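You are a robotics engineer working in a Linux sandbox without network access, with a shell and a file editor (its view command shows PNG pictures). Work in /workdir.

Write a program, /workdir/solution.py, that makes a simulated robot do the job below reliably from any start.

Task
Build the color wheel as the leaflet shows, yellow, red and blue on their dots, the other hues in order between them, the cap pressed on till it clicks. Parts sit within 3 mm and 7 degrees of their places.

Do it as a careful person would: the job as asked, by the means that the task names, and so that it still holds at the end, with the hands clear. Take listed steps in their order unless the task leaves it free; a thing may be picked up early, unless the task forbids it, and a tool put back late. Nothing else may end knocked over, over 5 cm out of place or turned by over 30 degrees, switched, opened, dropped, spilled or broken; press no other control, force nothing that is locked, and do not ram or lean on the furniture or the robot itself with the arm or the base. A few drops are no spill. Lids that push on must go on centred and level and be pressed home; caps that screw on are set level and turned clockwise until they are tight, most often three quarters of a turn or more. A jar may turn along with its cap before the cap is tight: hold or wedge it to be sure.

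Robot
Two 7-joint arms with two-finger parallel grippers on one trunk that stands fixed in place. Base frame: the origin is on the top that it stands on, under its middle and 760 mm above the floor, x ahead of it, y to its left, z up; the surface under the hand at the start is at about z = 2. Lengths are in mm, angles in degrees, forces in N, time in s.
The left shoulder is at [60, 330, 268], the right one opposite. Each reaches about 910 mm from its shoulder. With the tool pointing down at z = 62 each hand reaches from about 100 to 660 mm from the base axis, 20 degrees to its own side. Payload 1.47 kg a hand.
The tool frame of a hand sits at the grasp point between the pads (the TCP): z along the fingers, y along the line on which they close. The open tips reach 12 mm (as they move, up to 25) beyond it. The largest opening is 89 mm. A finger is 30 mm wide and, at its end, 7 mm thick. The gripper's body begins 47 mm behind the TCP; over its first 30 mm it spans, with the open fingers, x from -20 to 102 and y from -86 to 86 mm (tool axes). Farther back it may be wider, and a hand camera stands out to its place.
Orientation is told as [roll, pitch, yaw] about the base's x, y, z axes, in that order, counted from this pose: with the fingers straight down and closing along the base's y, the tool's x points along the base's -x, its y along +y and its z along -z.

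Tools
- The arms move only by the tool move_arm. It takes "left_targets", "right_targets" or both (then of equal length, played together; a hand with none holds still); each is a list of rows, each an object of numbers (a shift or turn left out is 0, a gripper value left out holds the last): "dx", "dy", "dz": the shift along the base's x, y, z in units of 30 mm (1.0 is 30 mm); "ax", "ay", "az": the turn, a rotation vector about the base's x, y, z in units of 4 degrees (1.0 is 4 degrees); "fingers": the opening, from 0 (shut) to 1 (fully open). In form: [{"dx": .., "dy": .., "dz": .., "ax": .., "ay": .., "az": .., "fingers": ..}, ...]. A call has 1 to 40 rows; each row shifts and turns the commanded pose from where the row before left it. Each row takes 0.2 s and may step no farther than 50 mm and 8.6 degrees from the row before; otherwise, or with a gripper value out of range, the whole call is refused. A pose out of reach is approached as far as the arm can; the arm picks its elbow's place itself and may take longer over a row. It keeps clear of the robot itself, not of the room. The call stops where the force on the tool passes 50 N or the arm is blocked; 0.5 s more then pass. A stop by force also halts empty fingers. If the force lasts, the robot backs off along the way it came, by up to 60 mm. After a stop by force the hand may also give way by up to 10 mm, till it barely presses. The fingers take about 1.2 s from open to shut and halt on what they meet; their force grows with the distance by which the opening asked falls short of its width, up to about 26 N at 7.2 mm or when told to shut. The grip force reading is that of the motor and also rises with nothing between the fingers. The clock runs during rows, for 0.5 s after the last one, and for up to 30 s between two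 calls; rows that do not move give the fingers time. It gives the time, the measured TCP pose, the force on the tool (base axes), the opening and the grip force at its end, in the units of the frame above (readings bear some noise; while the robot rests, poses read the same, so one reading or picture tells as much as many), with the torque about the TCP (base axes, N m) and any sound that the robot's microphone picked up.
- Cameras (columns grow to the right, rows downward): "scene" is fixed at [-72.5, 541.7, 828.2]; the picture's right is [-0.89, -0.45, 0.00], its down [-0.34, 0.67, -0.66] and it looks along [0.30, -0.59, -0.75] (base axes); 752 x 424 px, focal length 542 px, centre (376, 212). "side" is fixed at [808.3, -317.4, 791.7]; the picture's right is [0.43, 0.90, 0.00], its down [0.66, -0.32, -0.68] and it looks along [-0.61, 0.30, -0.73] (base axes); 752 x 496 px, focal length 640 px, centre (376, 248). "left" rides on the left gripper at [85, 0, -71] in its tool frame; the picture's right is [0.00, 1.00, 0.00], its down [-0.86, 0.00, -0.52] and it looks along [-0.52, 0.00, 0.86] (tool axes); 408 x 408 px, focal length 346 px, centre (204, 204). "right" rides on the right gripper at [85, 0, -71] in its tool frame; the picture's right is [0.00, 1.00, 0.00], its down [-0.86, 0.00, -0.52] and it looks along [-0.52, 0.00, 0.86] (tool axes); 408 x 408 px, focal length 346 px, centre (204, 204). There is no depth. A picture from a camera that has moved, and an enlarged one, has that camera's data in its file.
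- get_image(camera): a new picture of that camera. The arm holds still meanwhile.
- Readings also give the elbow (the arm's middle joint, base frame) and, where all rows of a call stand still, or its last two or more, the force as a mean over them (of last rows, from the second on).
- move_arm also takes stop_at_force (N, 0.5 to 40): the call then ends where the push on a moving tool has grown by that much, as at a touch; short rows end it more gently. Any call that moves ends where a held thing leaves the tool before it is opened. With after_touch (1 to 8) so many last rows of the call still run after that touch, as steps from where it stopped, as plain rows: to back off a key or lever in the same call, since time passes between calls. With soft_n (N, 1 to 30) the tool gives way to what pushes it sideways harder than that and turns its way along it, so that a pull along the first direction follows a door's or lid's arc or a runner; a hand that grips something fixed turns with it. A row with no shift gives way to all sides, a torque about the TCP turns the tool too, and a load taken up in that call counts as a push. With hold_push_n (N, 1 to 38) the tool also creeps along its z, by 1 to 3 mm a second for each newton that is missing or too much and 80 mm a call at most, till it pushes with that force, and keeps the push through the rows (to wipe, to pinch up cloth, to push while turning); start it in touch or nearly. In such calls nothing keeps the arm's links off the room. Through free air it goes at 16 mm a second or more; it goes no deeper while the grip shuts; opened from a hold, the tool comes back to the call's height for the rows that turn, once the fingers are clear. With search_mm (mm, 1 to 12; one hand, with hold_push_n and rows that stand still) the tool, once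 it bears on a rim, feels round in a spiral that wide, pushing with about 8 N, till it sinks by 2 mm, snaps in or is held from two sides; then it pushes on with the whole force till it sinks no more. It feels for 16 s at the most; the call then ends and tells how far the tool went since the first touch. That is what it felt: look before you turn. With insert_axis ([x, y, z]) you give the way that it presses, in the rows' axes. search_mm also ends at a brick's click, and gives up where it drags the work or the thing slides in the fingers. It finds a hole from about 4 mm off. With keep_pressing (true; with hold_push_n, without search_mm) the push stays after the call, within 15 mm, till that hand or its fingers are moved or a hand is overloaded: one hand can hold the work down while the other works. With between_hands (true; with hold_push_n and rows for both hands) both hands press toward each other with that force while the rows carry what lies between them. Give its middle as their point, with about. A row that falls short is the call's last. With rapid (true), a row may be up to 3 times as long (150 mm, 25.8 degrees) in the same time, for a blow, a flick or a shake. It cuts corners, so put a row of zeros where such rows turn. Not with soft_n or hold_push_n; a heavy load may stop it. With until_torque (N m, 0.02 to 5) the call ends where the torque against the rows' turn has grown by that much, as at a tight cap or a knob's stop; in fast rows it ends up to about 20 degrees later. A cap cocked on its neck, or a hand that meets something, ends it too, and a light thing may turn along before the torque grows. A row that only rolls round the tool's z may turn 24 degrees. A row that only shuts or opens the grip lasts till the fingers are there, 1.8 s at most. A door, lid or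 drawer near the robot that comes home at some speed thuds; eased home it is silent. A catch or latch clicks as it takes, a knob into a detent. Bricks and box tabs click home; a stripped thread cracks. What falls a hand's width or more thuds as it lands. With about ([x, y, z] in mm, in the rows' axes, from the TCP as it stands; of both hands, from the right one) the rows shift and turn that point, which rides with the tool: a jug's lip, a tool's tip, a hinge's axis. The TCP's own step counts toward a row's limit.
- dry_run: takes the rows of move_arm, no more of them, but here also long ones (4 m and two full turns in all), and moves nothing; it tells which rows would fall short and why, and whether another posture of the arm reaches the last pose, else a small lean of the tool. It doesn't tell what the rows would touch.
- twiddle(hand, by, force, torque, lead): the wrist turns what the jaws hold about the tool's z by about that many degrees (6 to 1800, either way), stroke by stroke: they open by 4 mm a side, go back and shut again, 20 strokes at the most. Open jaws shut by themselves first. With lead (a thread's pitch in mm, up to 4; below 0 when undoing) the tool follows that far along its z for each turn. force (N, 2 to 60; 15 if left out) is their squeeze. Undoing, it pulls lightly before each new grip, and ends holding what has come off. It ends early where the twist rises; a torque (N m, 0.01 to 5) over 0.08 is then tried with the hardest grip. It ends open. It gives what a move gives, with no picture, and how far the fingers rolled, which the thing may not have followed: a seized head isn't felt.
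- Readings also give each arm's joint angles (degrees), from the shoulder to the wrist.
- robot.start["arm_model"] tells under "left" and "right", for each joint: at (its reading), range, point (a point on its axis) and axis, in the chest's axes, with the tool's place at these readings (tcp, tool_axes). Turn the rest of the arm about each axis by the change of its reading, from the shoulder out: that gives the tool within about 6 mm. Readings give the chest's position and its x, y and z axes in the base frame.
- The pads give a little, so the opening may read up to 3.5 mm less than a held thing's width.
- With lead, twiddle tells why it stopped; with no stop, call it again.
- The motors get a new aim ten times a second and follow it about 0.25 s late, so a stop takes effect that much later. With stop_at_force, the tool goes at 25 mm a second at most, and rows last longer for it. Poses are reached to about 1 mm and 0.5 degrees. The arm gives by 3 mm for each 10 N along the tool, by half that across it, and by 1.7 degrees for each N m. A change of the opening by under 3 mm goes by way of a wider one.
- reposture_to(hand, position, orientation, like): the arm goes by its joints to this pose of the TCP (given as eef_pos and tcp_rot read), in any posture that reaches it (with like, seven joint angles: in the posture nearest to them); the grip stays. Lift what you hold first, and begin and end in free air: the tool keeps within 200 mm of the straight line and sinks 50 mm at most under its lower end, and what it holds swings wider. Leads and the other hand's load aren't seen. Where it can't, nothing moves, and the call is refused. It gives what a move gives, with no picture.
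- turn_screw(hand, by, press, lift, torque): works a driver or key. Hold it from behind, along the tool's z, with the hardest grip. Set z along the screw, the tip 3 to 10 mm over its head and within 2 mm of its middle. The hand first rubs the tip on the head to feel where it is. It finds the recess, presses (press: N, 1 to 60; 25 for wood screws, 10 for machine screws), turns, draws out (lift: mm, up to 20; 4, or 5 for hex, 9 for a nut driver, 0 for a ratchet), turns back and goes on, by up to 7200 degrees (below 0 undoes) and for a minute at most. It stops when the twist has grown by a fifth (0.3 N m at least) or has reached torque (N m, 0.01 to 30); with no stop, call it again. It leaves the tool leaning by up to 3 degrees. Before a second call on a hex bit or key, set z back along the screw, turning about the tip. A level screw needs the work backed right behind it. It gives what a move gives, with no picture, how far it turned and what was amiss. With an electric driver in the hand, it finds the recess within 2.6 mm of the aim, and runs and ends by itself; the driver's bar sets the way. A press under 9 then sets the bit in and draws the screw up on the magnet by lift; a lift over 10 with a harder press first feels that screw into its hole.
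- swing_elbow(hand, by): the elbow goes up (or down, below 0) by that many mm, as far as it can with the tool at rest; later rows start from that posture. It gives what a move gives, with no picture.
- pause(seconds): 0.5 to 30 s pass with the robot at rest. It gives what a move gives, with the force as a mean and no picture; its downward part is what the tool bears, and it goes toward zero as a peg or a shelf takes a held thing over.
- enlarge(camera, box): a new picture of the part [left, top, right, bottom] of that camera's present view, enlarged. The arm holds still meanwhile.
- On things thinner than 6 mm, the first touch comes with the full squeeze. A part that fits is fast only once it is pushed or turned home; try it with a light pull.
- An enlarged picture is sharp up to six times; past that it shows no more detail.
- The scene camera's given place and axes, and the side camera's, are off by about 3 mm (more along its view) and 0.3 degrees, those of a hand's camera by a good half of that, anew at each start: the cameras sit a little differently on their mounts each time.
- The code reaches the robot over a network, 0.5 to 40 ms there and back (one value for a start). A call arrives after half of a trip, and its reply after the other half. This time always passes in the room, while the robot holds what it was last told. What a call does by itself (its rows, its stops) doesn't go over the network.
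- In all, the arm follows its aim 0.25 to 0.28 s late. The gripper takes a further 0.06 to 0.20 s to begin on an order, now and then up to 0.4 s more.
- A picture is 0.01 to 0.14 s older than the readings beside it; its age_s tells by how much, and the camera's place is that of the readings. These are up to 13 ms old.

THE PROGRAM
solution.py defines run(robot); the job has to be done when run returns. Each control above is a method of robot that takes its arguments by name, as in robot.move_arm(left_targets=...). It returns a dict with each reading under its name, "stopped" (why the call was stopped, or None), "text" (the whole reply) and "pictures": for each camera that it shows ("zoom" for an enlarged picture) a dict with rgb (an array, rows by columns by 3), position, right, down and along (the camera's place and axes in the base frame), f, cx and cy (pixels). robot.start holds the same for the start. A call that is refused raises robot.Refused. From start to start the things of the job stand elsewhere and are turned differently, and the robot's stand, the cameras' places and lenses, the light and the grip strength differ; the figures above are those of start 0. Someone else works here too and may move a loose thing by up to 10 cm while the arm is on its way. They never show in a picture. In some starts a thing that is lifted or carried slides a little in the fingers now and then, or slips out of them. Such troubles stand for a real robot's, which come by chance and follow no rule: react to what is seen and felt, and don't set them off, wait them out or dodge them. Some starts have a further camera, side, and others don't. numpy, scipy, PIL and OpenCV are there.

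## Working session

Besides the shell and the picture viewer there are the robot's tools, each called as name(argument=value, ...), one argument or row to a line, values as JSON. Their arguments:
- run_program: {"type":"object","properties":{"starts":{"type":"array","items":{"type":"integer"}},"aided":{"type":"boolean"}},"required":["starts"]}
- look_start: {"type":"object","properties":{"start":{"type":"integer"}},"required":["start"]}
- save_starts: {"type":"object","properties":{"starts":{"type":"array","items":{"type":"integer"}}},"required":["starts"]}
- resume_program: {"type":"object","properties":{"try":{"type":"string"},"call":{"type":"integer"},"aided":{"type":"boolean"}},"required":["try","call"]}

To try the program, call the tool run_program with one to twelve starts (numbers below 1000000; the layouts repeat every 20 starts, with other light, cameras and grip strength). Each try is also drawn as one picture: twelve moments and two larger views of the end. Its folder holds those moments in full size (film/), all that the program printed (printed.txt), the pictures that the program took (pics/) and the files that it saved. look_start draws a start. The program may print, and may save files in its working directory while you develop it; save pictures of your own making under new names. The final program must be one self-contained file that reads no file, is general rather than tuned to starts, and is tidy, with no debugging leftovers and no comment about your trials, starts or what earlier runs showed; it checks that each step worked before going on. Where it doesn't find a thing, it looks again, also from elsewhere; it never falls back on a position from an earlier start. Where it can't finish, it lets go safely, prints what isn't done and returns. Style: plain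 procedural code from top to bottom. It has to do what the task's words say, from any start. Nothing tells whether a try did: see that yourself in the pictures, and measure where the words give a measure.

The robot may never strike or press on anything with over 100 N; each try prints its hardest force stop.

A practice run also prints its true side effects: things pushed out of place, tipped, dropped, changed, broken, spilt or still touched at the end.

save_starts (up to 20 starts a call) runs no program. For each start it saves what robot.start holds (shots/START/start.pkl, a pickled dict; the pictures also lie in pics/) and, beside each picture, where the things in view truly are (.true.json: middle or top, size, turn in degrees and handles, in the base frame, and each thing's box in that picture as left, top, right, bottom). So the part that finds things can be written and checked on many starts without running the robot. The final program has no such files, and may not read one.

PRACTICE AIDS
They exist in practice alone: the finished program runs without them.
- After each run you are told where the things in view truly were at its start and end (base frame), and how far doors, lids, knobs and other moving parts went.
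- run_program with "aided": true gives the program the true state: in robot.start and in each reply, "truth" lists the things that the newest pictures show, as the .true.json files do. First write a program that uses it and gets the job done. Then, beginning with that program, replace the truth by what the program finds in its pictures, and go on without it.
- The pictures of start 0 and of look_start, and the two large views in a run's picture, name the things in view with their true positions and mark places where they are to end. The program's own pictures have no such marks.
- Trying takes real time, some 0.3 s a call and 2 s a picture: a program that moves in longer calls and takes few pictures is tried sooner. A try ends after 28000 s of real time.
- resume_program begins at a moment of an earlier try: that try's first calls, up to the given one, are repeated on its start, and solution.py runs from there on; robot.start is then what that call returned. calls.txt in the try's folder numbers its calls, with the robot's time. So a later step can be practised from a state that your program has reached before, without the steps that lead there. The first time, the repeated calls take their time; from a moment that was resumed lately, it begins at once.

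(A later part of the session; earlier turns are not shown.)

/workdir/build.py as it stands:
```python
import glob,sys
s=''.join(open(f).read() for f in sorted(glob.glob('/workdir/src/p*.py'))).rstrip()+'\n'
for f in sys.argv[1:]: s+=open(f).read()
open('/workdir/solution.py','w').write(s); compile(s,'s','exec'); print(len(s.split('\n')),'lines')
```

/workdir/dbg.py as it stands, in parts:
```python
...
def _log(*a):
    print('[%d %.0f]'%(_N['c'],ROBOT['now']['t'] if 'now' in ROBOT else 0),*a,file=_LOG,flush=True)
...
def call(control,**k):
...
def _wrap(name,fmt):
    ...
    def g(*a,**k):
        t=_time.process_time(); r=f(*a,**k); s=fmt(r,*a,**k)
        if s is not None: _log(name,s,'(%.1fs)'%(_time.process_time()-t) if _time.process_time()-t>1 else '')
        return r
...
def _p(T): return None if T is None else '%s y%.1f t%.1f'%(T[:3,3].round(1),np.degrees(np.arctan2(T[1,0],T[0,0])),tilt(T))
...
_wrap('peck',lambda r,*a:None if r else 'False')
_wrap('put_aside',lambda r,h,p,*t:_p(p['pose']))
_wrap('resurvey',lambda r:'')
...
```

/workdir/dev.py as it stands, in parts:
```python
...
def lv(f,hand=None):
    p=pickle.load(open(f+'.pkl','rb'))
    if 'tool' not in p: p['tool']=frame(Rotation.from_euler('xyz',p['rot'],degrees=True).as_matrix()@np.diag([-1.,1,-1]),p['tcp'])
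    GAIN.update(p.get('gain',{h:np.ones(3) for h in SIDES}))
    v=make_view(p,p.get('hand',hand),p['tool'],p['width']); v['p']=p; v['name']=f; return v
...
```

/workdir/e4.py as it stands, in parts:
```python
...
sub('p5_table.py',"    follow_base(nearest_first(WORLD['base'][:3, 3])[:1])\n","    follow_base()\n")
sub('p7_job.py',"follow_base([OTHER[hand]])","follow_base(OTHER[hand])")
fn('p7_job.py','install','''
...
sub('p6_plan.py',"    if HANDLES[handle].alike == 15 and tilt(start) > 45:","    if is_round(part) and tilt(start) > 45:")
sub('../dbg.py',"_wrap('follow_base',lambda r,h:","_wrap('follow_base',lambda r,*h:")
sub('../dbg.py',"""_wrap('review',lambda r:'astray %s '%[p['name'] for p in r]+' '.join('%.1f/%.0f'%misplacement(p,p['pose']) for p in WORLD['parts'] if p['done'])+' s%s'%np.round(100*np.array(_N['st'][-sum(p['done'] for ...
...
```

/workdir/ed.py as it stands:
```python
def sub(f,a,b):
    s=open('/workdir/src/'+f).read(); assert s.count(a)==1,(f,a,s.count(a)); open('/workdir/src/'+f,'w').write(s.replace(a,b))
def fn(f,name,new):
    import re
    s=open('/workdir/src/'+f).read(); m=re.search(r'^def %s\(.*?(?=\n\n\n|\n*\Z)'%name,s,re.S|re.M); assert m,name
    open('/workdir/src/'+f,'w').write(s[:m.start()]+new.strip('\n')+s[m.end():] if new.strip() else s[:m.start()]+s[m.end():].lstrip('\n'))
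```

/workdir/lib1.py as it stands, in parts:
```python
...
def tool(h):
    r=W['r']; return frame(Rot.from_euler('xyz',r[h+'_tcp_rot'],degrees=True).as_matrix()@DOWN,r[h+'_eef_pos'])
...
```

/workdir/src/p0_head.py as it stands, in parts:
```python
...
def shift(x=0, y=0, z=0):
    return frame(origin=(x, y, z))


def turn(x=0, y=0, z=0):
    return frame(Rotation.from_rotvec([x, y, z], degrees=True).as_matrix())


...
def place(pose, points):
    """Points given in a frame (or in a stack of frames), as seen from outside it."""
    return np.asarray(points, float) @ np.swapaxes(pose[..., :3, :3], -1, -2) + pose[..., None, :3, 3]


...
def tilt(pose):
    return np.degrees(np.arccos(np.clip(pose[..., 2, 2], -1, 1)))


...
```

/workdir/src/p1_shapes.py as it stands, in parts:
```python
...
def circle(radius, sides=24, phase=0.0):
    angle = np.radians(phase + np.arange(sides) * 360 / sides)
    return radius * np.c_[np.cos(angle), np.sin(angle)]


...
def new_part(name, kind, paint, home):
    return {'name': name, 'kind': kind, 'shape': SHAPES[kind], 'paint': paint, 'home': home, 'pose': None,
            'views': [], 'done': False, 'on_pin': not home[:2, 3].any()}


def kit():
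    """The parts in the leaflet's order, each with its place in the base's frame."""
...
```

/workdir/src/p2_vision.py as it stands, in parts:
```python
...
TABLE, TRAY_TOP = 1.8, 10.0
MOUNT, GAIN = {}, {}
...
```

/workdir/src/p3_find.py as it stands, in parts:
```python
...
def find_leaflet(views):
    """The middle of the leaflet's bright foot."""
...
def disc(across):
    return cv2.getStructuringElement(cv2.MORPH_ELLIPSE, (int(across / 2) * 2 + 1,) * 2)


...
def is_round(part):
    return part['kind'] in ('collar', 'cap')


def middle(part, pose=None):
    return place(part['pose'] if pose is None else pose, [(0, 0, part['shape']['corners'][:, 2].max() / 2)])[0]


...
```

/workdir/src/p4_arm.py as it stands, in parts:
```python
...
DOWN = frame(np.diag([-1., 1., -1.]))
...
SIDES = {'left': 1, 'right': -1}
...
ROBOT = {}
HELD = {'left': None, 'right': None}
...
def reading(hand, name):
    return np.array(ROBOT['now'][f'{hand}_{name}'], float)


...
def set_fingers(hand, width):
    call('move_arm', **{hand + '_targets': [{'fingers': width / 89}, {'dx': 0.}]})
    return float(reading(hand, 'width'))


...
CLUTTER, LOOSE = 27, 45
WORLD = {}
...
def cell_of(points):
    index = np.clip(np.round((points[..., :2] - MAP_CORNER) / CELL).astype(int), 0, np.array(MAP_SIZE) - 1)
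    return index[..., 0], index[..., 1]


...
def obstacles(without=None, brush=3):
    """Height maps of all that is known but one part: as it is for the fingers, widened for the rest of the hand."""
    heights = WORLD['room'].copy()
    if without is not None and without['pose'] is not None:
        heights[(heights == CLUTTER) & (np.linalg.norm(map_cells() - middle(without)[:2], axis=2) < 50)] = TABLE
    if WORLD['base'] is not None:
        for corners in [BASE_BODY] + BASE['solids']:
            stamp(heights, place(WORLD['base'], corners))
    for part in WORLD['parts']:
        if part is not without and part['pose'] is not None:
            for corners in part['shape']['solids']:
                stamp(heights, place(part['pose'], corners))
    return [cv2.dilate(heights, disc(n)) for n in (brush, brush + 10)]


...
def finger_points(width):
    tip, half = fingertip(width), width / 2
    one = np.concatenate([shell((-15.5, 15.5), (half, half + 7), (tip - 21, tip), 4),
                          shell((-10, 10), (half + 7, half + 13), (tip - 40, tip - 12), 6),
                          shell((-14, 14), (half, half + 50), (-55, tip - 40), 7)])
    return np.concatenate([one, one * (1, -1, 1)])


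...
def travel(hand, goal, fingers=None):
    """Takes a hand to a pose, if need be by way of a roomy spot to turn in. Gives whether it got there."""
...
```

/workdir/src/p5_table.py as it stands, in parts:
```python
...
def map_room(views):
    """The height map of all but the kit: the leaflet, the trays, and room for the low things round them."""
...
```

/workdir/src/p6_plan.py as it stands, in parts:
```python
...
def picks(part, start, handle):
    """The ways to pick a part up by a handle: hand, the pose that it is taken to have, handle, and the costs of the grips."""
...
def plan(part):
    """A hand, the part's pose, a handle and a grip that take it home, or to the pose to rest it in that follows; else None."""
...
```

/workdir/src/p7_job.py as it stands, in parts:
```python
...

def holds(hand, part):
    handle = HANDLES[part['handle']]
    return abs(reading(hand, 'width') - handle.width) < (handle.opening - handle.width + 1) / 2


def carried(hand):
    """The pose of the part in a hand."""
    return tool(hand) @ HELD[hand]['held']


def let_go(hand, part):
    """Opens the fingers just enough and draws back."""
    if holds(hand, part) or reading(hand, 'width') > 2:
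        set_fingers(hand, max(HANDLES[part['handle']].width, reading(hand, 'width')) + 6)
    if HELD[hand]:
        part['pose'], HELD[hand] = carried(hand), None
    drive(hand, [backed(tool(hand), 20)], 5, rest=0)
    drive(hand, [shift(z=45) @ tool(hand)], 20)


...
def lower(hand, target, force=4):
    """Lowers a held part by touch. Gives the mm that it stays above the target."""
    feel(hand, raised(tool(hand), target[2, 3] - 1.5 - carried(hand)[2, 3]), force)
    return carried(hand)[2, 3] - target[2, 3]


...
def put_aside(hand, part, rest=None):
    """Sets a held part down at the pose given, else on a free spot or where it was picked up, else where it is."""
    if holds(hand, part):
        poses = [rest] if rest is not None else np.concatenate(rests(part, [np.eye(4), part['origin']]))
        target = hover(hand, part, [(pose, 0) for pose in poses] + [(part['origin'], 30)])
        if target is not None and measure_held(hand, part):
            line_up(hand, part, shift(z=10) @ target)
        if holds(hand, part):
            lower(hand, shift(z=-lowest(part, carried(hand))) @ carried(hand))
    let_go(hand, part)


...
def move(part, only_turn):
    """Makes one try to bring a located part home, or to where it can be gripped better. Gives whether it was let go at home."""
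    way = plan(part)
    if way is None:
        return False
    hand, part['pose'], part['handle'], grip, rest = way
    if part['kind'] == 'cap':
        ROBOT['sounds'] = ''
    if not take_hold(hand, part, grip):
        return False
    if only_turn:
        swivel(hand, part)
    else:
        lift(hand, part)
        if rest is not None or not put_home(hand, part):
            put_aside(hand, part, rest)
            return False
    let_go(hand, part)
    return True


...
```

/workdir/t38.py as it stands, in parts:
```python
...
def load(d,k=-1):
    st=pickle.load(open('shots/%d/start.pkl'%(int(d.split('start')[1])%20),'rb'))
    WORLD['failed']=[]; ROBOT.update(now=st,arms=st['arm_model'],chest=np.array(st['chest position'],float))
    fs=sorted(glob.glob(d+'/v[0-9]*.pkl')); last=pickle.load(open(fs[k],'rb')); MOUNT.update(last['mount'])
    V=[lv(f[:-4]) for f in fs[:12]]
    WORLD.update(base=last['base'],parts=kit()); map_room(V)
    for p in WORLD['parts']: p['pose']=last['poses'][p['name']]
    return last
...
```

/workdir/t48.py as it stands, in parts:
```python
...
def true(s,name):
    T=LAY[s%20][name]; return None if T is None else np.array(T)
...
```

View /workdir/v/a.png

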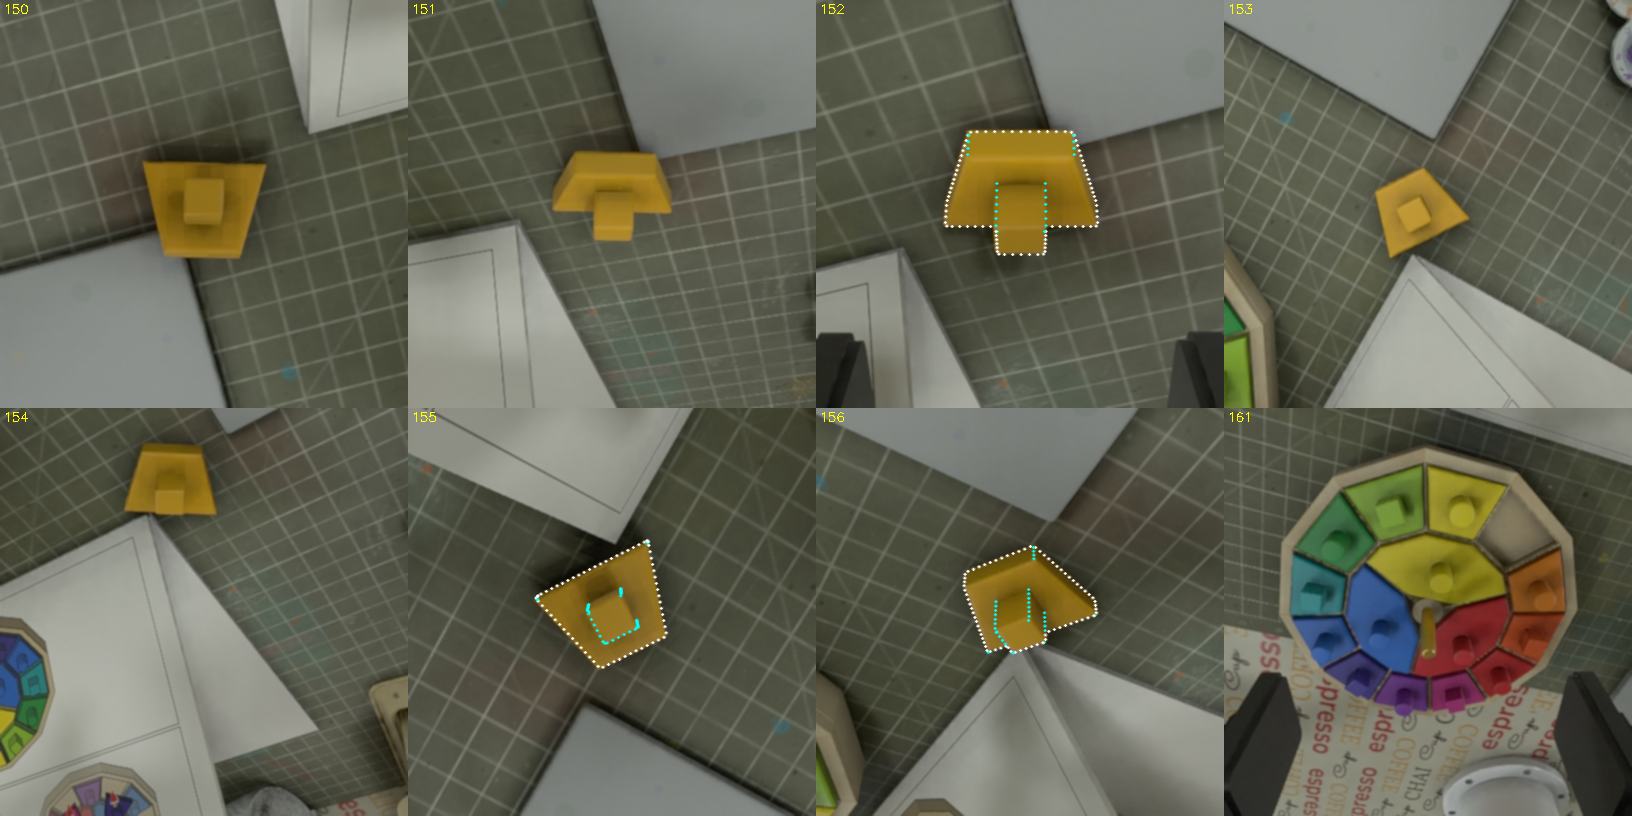

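```bash
cd /workdir; cat > t58.py <<'EOF'
from dev import *
def restore(d,i):
    """the world as it was known at view i of a dbg run"""
    s=int(d.split('start')[1]); st=pickle.load(open('shots/%d/start.pkl'%(s%20),'rb'))
    WORLD.update(failed=[],parts=kit()); ROBOT.update(now=st,arms=st['arm_model'],chest=np.array(st['chest position'],float))
    p=pickle.load(open(d+'/v%03d.pkl'%i,'rb')); MOUNT.update(p['mount']); WORLD['base']=p['base']
    V=[lv(d+'/v%03d'%k) for k in range(1,13)]; map_room(V); WORLD['views']=V
    for q in WORLD['parts']: q['pose']=p['poses'][q['name']]
    return V
def named(n): return [q for q in WORLD['parts'] if q['name']==n][0]
if __name__=='__main__':
    V=restore('runs/032_start137',155); print('leaflet',find_leaflet(V)); part=named('amber tile')
    P=part['pose']
    for dx in (0,-5,-10,-20,-30):
        out=[]
        for h in ('square tile','tile plate'):
            out.append([round(float(w[3].min()),1) for w in picks(part,shift(dx)@P,h)])
        print(dx,out)
EOF
OMP_NUM_THREADS=1 python t58.py; python - <<'EOF'
import json,glob
f=glob.glob('/workdir/shots/17/pics/*scene*.true.json')[0]
for t in json.load(open(f)) if isinstance(json.load(open(f)),list) else json.load(open(f)).get('things',[]): print({k:v for k,v in t.items() if k!='box'}) if 'tile' not in t['name'] and 'piece' not in t['name'] else None
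EOF
ls shots/17/pics
```

```text
leaflet [ 376.  -278.     1.8]
0 [[inf, inf], [inf, 18.8]]
-5 [[13.3, 9.1], [inf, 18.8]]
-10 [[10.4, 6.6], [inf, inf]]
-20 [[9.3, 6.2], [inf, inf]]
-30 [[6.1, 6.3], [inf, 19.9]]
{'name': 'color wheel base', 'centre': [268.0, -194.0, 35.0], 'size': [179.0, 179.0, 65.0], 'yaw': -89.0, 'tilt': 0, 'foot_top_z': [2.0, 67.0]}
000_left.json
000_left.png
000_left.true.json
000_right.json
000_right.png
000_right.true.json
000_scene.json
000_scene.png
000_scene.true.json
000_side.json
000_side.png
000_side.true.json
```

```bash
cd /workdir; python - <<'EOF'
from ed import *
sub('p4_arm.py','''    """Height maps of all that is known but one part: as it is for the fingers, widened for the rest of the hand."""
    heights = WORLD['room'].copy()
    if without is not None and without['pose'] is not None:
''','''    """Height maps of all that is known but one part: as it is for the fingers, widened for the rest of the hand.

    For a part that is hard to get at, the room that is left to spare round the leaflet is drawn in."""
    heights = WORLD['room'].copy()
    if without is not None and without['pose'] is not None:
        heights = np.where(heights > CLUTTER, cv2.erode(heights, disc(6 * min(without['hemmed in'], 3))), heights)
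''')
sub('p1_shapes.py',"'views': [], 'done': False,","'views': [], 'done': False, 'hemmed in': 0,")
sub('p7_job.py','''    if way is None:
        return False
    hand, part''','''    if way is None:
        part['hemmed in'] += 1
        return False
    hand, part''')
sub('p7_job.py','''def holds(hand, part):
''','''def empty(hand):
    return reading(hand, 'width') < 2


def holds(hand, part):
    """Whether the fingers are about as far apart as the handle that they took is wide."""
''')
sub('p7_job.py',"    if holds(hand, part) or reading(hand, 'width') > 2:\n","    if not empty(hand):\n")
sub('p7_job.py','''    if holds(hand, part):
        poses = [rest]''','''    if not empty(hand):
        poses = [rest]''')
sub('p7_job.py','''        if holds(hand, part):
            lower(hand, shift''','''        if not empty(hand):
            lower(hand, shift''')
sub('../dbg.py',"_wrap('put_aside',","_wrap('lift',lambda r,h,p:None if holds(h,p) else 'LOST w%.1f'%reading(h,'width'))\n_wrap('put_aside',")
EOF
cat > t59.py <<'EOF'
from t58 import *
V=restore('runs/032_start137',155); part=named('amber tile')
for k in range(4):
    part['hemmed in']=k; t=time.time(); r=plan(part); print(k,r and (r[0],r[2],'lean %.0f'%tilt(r[1]@r[3]@DOWN),place(r[1]@r[3],finger_points(21))[:,0].max().round(),r[4] is not None),round(time.time()-t))
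EOF
OMP_NUM_THREADS=1 python t59.py; awk '/plan collar/{c++} c==1' runs/032_start139/log.txt | grep -v '] look' | head -8 | cut -c1-220;  awk '/plan magenta/{c++} c==1' runs/032_start134/log.txt | grep -v '] look' | head -28 | cut -c1-150
```

```text
0 None 7
1 ('right', 'square tile', 'lean 0', np.float64(401.0), False) 0
2 ('right', 'square tile', 'lean 0', np.float64(405.0), False) 0
3 ('right', 'square tile', 'lean 0', np.float64(410.0), False) 0
[710 1060] plan collar right  lean 31 pitch 60 c[ 9.  0. 20.] rest None (2.4s)
[714 1074] support 0.71 v[169] [ 146.8 -476.9    8.2] y-75.1 t90.9 
[718 1082] take_hold True w15.7 
[720 1085] hover NONE gap [array([-832.]), array([-824.]), array([-816.])] 
[724 1091] held v170 True w15.7 s[89] n2 moved [ 0.7  0.4  0.9 -0.2  0.2 -0.2] off [  -0.6 -191.6   68.6   48.6  -80.3   39. ]
[727 1096] held v171 True w15.7 s[91] n2 moved [ 0.1 -0.1 -0.   0.2  0.1  0.3] off [   0.4 -191.5    2.4   48.8  -80.4   38.5]
[729 1097] held v172 True w15.7 s[94] n2 moved [ 0.   0.1 -0.  -0.1  0.1 -0.2] off [   0.3 -191.7    3.6   48.5  -80.6   39.2]
[731 1099] lower high 10.5 off [10.5  1.  -0. ] F[0.1 0.4 0.2] 
[623 960] plan magenta tile left  lean 0 pitch 0 c[ 0.  0. 21.] rest None 
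[627 967] support 0.88 v[140] [325.  220.6  10.5] y-14.8 t0.0 
[631 975] take_hold True w11.9 
[636 980] held v141 True w11.9 s[96] n2 moved [ 0.3 -0.5 -0.3 -0.4  0.1 -0.2] off [ 2.  -0.9 65.3 -0.2  0.4  0.1]
[637 980] base_in_place True 0.70 [-0.8  1.   0.5  0.  -0.  -0.8]
[640 985] held v143 True w11.9 s[96] n2 moved [ 0.1 -0.1 -0.2 -0.2  0.1  0.1] off [ 0.9  0.3  8.  -0.2  0.1 -0.3]
[642 986] held v144 True w11.9 s[96] n2 moved [ 0.1 -0.  -0.1 -0.   0.1  0. ] off [ 1.   0.1  8.3 -0.3  0.1  0.2]
[644 988] held v145 True w11.9 s[97] n2 moved [ 0.1  0.  -0.2 -0.1  0.1 -0.1] off [-1.1 -0.1  8.   0.2  0.3  0.2]
[646 989] held v146 True w11.9 s[97] n2 moved [ 0.  -0.  -0.   0.1  0.   0.1] off [ 0.9  0.1  8.   0.1 -0.3 -0.4]
[647 990] lower high 4.1 off [ 0.2  0.4 -0.4] F[-0.4  0.4 -0.1] 
[649 993] lower high 3.7 off [0.1 0.1 0.1] F[-0.5  0.6  0.8] 
[651 996] lower high 4.0 off [-0.5  0.3  0.1] F[0.1 0.  0. ] 
[653 999] lower high 4.4 off [-0.  -0.  -0.4] F[ 0.1  0.5 -0.6] 
[655 1002] lower high 4.2 off [ 0.8 -0.   0. ] F[-0.8  0.1  1.1] 
[657 1005] lower high 3.8 off [-1.3  0.7  0.1] F[-0.4  0.8  0.6] 
[659 1008] lower high 4.8 off [ 0.9 -0.7  0.1] F[0.  0.3 0.2] 
[661 1011] lower high 3.5 off [-0.   0.9 -0.5] F[-0.1 -0.2  0.6] 
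[663 1014] lower high 5.8 off [-0.9 -1.8  0. ] F[0.1 0.7 1.5] 
[663 1014] peck False 
[667 1017] held v147 True w11.9 s[95] n2 moved [ 0.   0.  -0.   0.1  0.  -0.5] off [ 1.4 -1.1 65.4 -0.1 -0.1  0.6]
[668 1017] base_in_place True 0.73 [-0.4  0.2  0.8  0.  -0.1  0.4]
[671 1022] held v149 True w11.9 s[98] n2 moved [-0.  -0.  -0.1  0.1  0.   0.1] off [ 0.1  1.   7.6  0.  -0.2 -0.4]
[673 1023] held v150 True w11.9 s[98] n2 moved [ 0.  -0.  -0.1  0.2  0.   0.1] off [-0.  -0.4  7.6 -0.1  0.1 -0. ]
[674 1025] lower high 4.1 off [ 0.2 -0.2  0.1] F[-0.4  0.7  0.2] 
[676 1028] lower high 3.8 off [-0.2  0.5 -0. ] F[-0.5  0.7  0.1] 
[678 1031] lower high 0.7 off [-0.7  0.3 -0. ] F[-0.1  0.6  2.3] 
[688 1046] stands_home True 0.76 magenta tile v[151, 152] [1.1 0.9] 
[688 1046] install DONE magenta tile (2.7s)
```

```bash
cd /workdir; python build.py dbg.py
```

```text
1771 lines
```

resume_program(
  try="032_start137",
  call=674,
)

```text
start 137: the program crashed; ended at 971 s after 0 calls; force stops 0; side effects: none; picture: runs/033_start137/film.png
truly, at the start (base frame, mm): color wheel base middle [268.0, -194.0, 35.0], turned -89.0 degrees; yellow tile middle [267.0, 66.0, 23.0], turned -90.0 degrees; amber tile middle [363.0, -31.0, 18.0], turned -107.0 degrees; orange tile middle [209.0, 121.0, 23.0], turned 90.0 degrees; vermilion tile middle [331.0, 192.0, 21.0], turned -96.0 degrees; red tile middle [185.0, -35.0, 17.0], turned -81.0 degrees; magenta tile middle [342.0, 125.0, 21.0], turned 96.0 degrees; violet tile middle [162.0, 182.0, 18.0], turned 75.0 degrees; indigo tile middle [267.0, 121.0, 21.0], turned -98.0 degrees; blue tile middle [325.0, 65.0, 23.0], turned 80.0 degrees; teal tile middle [208.0, 23.0, 21.0], turned -9.0 degrees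; green tile middle [290.0, -28.0, 20.0], turned 33.0 degrees; lime tile middle [267.0, 175.0, 21.0], turned 80.0 degrees; yellow center piece middle [268.0, -346.0, 20.0], turned -88.0 degrees; red center piece middle [316.0, -435.0, 23.0], turned 179.0 degrees; blue center piece middle [207.0, -413.0, 23.0], turned -90.0 degrees
truly, at the end (base frame, mm): color wheel base middle [268.0, -194.0, 35.0], turned -89.0 degrees; yellow tile middle [347.0, -192.0, 43.0], turned -96.0 degrees; amber tile middle [371.0, -46.0, 13.0], turned -108.0 degrees; orange tile middle [302.0, -251.0, 33.0], turned -149.0 degrees; vermilion tile middle [268.0, -260.0, 31.0], turned -180.0 degrees; red tile middle [235.0, -252.0, 33.0], turned 150.0 degrees; magenta tile middle [210.0, -229.0, 31.0], turned 121.0 degrees; violet tile middle [200.0, -195.0, 33.0], turned 91.0 degrees; indigo tile middle [209.0, -161.0, 31.0], turned 61.0 degrees; blue tile middle [233.0, -136.0, 33.0], turned 32.0 degrees; teal tile middle [266.0, -127.0, 31.0], turned 1.0 degrees; green tile middle [307.0, -127.0, 41.0], turned -22.0 degrees; lime tile middle [356.0, -128.0, 13.0], turned -75.0 degrees; yellow center piece middle [317.0, -172.0, 38.0], turned -67.0 degrees; red center piece middle [253.0, -220.0, 33.0], turned 151.0 degrees; blue center piece middle [253.0, -168.0, 33.0], turned 31.0 degrees
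Traceback (most recent call last):
  File "solution.py", line 1695, in run
    step()
    ~~~~^^
  File "solution.py", line 1693, in <lambda>
    for step in (lambda: build(robot), stand_clear):
                         ~~~~~^^^^^^^
  File "solution.py", line 1687, in build
    begin(robot)
    ~~~~~^^^^^^^
  File "solution.py", line 1222, in begin
    MOUNT[hand], GAIN[hand] = inverse(tool(hand)) @ camera_given(robot.start['pictures'][hand]), np.ones(3)
                                                                 ~~~~~~~~~~~~~~~~~~~~~~~^^^^^^
KeyError: 'left'
```

```bash
cd /workdir; cat > t60.py <<'EOF'
# can a part that lies at an awkward place be picked up?
from t58 import *
from multiprocessing import Pool
def rest_pose(part,x,y,yaw,att):
    P=turn(z=yaw)@att; P=shift(x,y,0)@shift(*-middle(part,P))@P
    H=obstacles(part,1)[0]; H[(H==CLUTTER)]=TABLE; C=place(P,part['shape']['corners']); g=H[cell_of(C)]
    if g.max()-g.min()>1 or g.max()>11: return None
    return shift(z=g.max()-C[:,2].min())@P
def one(seed):
    rng=np.random.default_rng(seed); s=rng.choice([132,133,134,135,137,139]); d='runs/032_start%d'%s
    V=restore(d,60); foot=find_leaflet(V)[0]; out=[]
    while len(out)<4:
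        name=rng.choice(['amber tile','orange tile','yellow center piece','collar','pointer','cap']); part=named(name); old=part['pose']; part['pose']=None
        zone=rng.choice(['leaflet','near','base','far'])
        if zone=='leaflet': x,y=foot-rng.uniform(8,35),WORLD['base'][1,3]+rng.uniform(-250,250)
        elif zone=='near': x,y=rng.uniform(95,160),rng.uniform(-480,480)
        elif zone=='far': x,y=rng.uniform(150,400),rng.choice([-1,1])*rng.uniform(480,620)
        else: x,y=WORLD['base'][:2,3]+circle(rng.uniform(100,125),1,rng.uniform(0,360))[0]
        att=turn(y=90) if is_round(part) and rng.random()<.6 else np.eye(4)
        if name=='pointer': att=np.eye(4)
        part['pose']=shift(x,y,10); P=rest_pose(part,x,y,rng.uniform(0,360),att)
        if P is not None and place(P,part['shape']['corners'])[:,0].max()<foot-1:
            part['pose']=P
            for k in range(4):
                part['hemmed in']=k; r=plan(part)
                if r: break
            out.append((zone,name,s,round(x),round(y),int(tilt(P)),k if r else 'NONE',r and r[4] is not None))
        part['pose']=old; part['hemmed in']=0
    return out
if __name__=='__main__':
    with Pool(2) as P: R=sum(P.map(one,range(int(sys.argv[1]),int(sys.argv[2]))),[])
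    for z in ('leaflet','near','base','far'):
        print(z,collections.Counter(r[6] for r in R if r[0]==z))
        for r in R:
            if r[0]==z and r[6]!=0: print('   ',*r[1:])
EOF
time OMP_NUM_THREADS=1 timeout 570 python t60.py 0 40
```

```text
real	9m30.073s
user	0m3.155s
sys	0m0.356s
```

```bash
cd /workdir; pkill -f t60.py; sed -i "s/R=sum(P.map(one,range(int(sys.argv\[1\]),int(sys.argv\[2\]))),\[\])/R=[x for r in P.imap_unordered(one,range(int(sys.argv[1]),int(sys.argv[2]))) for x in r if not print(*x,file=sys.stderr,flush=True)]/" t60.py; (OMP_NUM_THREADS=1 timeout 1500 python t60.py 0 40 > v/t60.out 2> v/t60.err &); sleep 240; cat v/t60.err | head -70
```

```text
base collar 139 335 -64 0 0 False
base orange tile 139 121 -106 0 0 False
base collar 139 149 3 0 0 False
leaflet cap 139 349 -61 89 0 True
far collar 134 186 613 89 0 True
far orange tile 134 252 484 0 0 False
far collar 134 232 590 89 0 True
leaflet cap 134 357 -208 89 NONE None
far orange tile 139 197 488 0 0 False
base orange tile 139 302 18 0 0 False
base pointer 139 161 -156 0 NONE None
base cap 139 277 27 89 NONE None
far collar 137 194 556 0 0 False
far cap 137 347 -618 89 0 True
far cap 137 296 -610 89 0 False
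near cap 137 119 -146 0 0 False
```

```bash
cd /workdir; cat > x6.py <<'EOF'

# ======== test rig: lets each part fall once on its way
_hover2=hover; _DROPPED=set(); _RNG=[]
def hover(hand,part,targets):
    if not _RNG: _RNG.append(np.random.default_rng(int(abs(ROBOT['link'].start['left_eef_pos'][0]*1000+WORLD['base'][0,3]*100))))
    a=tool(hand); r=_hover2(hand,part,targets); b=tool(hand)
    if r is not None and part['name'] not in _DROPPED and len(targets)<5 and _RNG[0].random()<(1 if part['on_pin'] else .55):
        f=_RNG[0].random(); goal=(b if f>.5 else a).copy(); goal[:3,3]=a[:3,3]*(1-f)+b[:3,3]*f; goal[2,3]=max(a[2,3],b[2,3])+_RNG[0].uniform(0,20)
        travel(hand,goal); _log('DROP',part['name'],'f%.2f'%f,_p(carried(hand)))
        call('move_arm',**{hand+'_targets':[{'fingers':.5,'dx':float(_RNG[0].normal(0,.2)),'dy':float(_RNG[0].normal(0,.4))}]*3}); set_fingers(hand,0)
    _DROPPED.add(part['name'])
    return r
_install2=install
def install(part):
    try: _install2(part)
    except Stuck as e:
        _log('install','FAIL '+part['name'],e,_p(part['pose']))
        for h in SIDES:
            if HELD[h]: put_aside(h,HELD[h])
        if part['on_pin']: raise
EOF
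sleep 420; grep -c . v/t60.err; grep -v ' 0 \(True\|False\)$' v/t60.err
```

```text
116
leaflet cap 134 357 -208 89 NONE None
base pointer 139 161 -156 0 NONE None
base cap 139 277 27 89 NONE None
far collar 137 228 -605 89 NONE None
leaflet cap 137 356 -257 89 2 True
near cap 137 153 330 89 NONE None
base cap 137 172 -228 89 NONE None
base pointer 137 277 -81 0 NONE None
leaflet cap 132 347 87 89 1 True
near collar 137 158 17 89 NONE None
base cap 137 221 -291 89 NONE None
near amber tile 139 139 -408 0 NONE None
leaflet cap 137 353 -260 89 1 True
near amber tile 137 155 302 0 NONE None
near pointer 139 101 -31 0 NONE None
base collar 137 172 -255 89 NONE None
leaflet collar 135 341 204 89 1 True
base pointer 139 211 35 0 NONE None
leaflet collar 135 354 122 89 NONE None
```

```bash
cd /workdir; sleep 100; pkill -f t60.py; grep -c . v/t60.err; cp -r src src_bak10; python build.py dbg.py x6.py
```

```text
116
1791 lines
```

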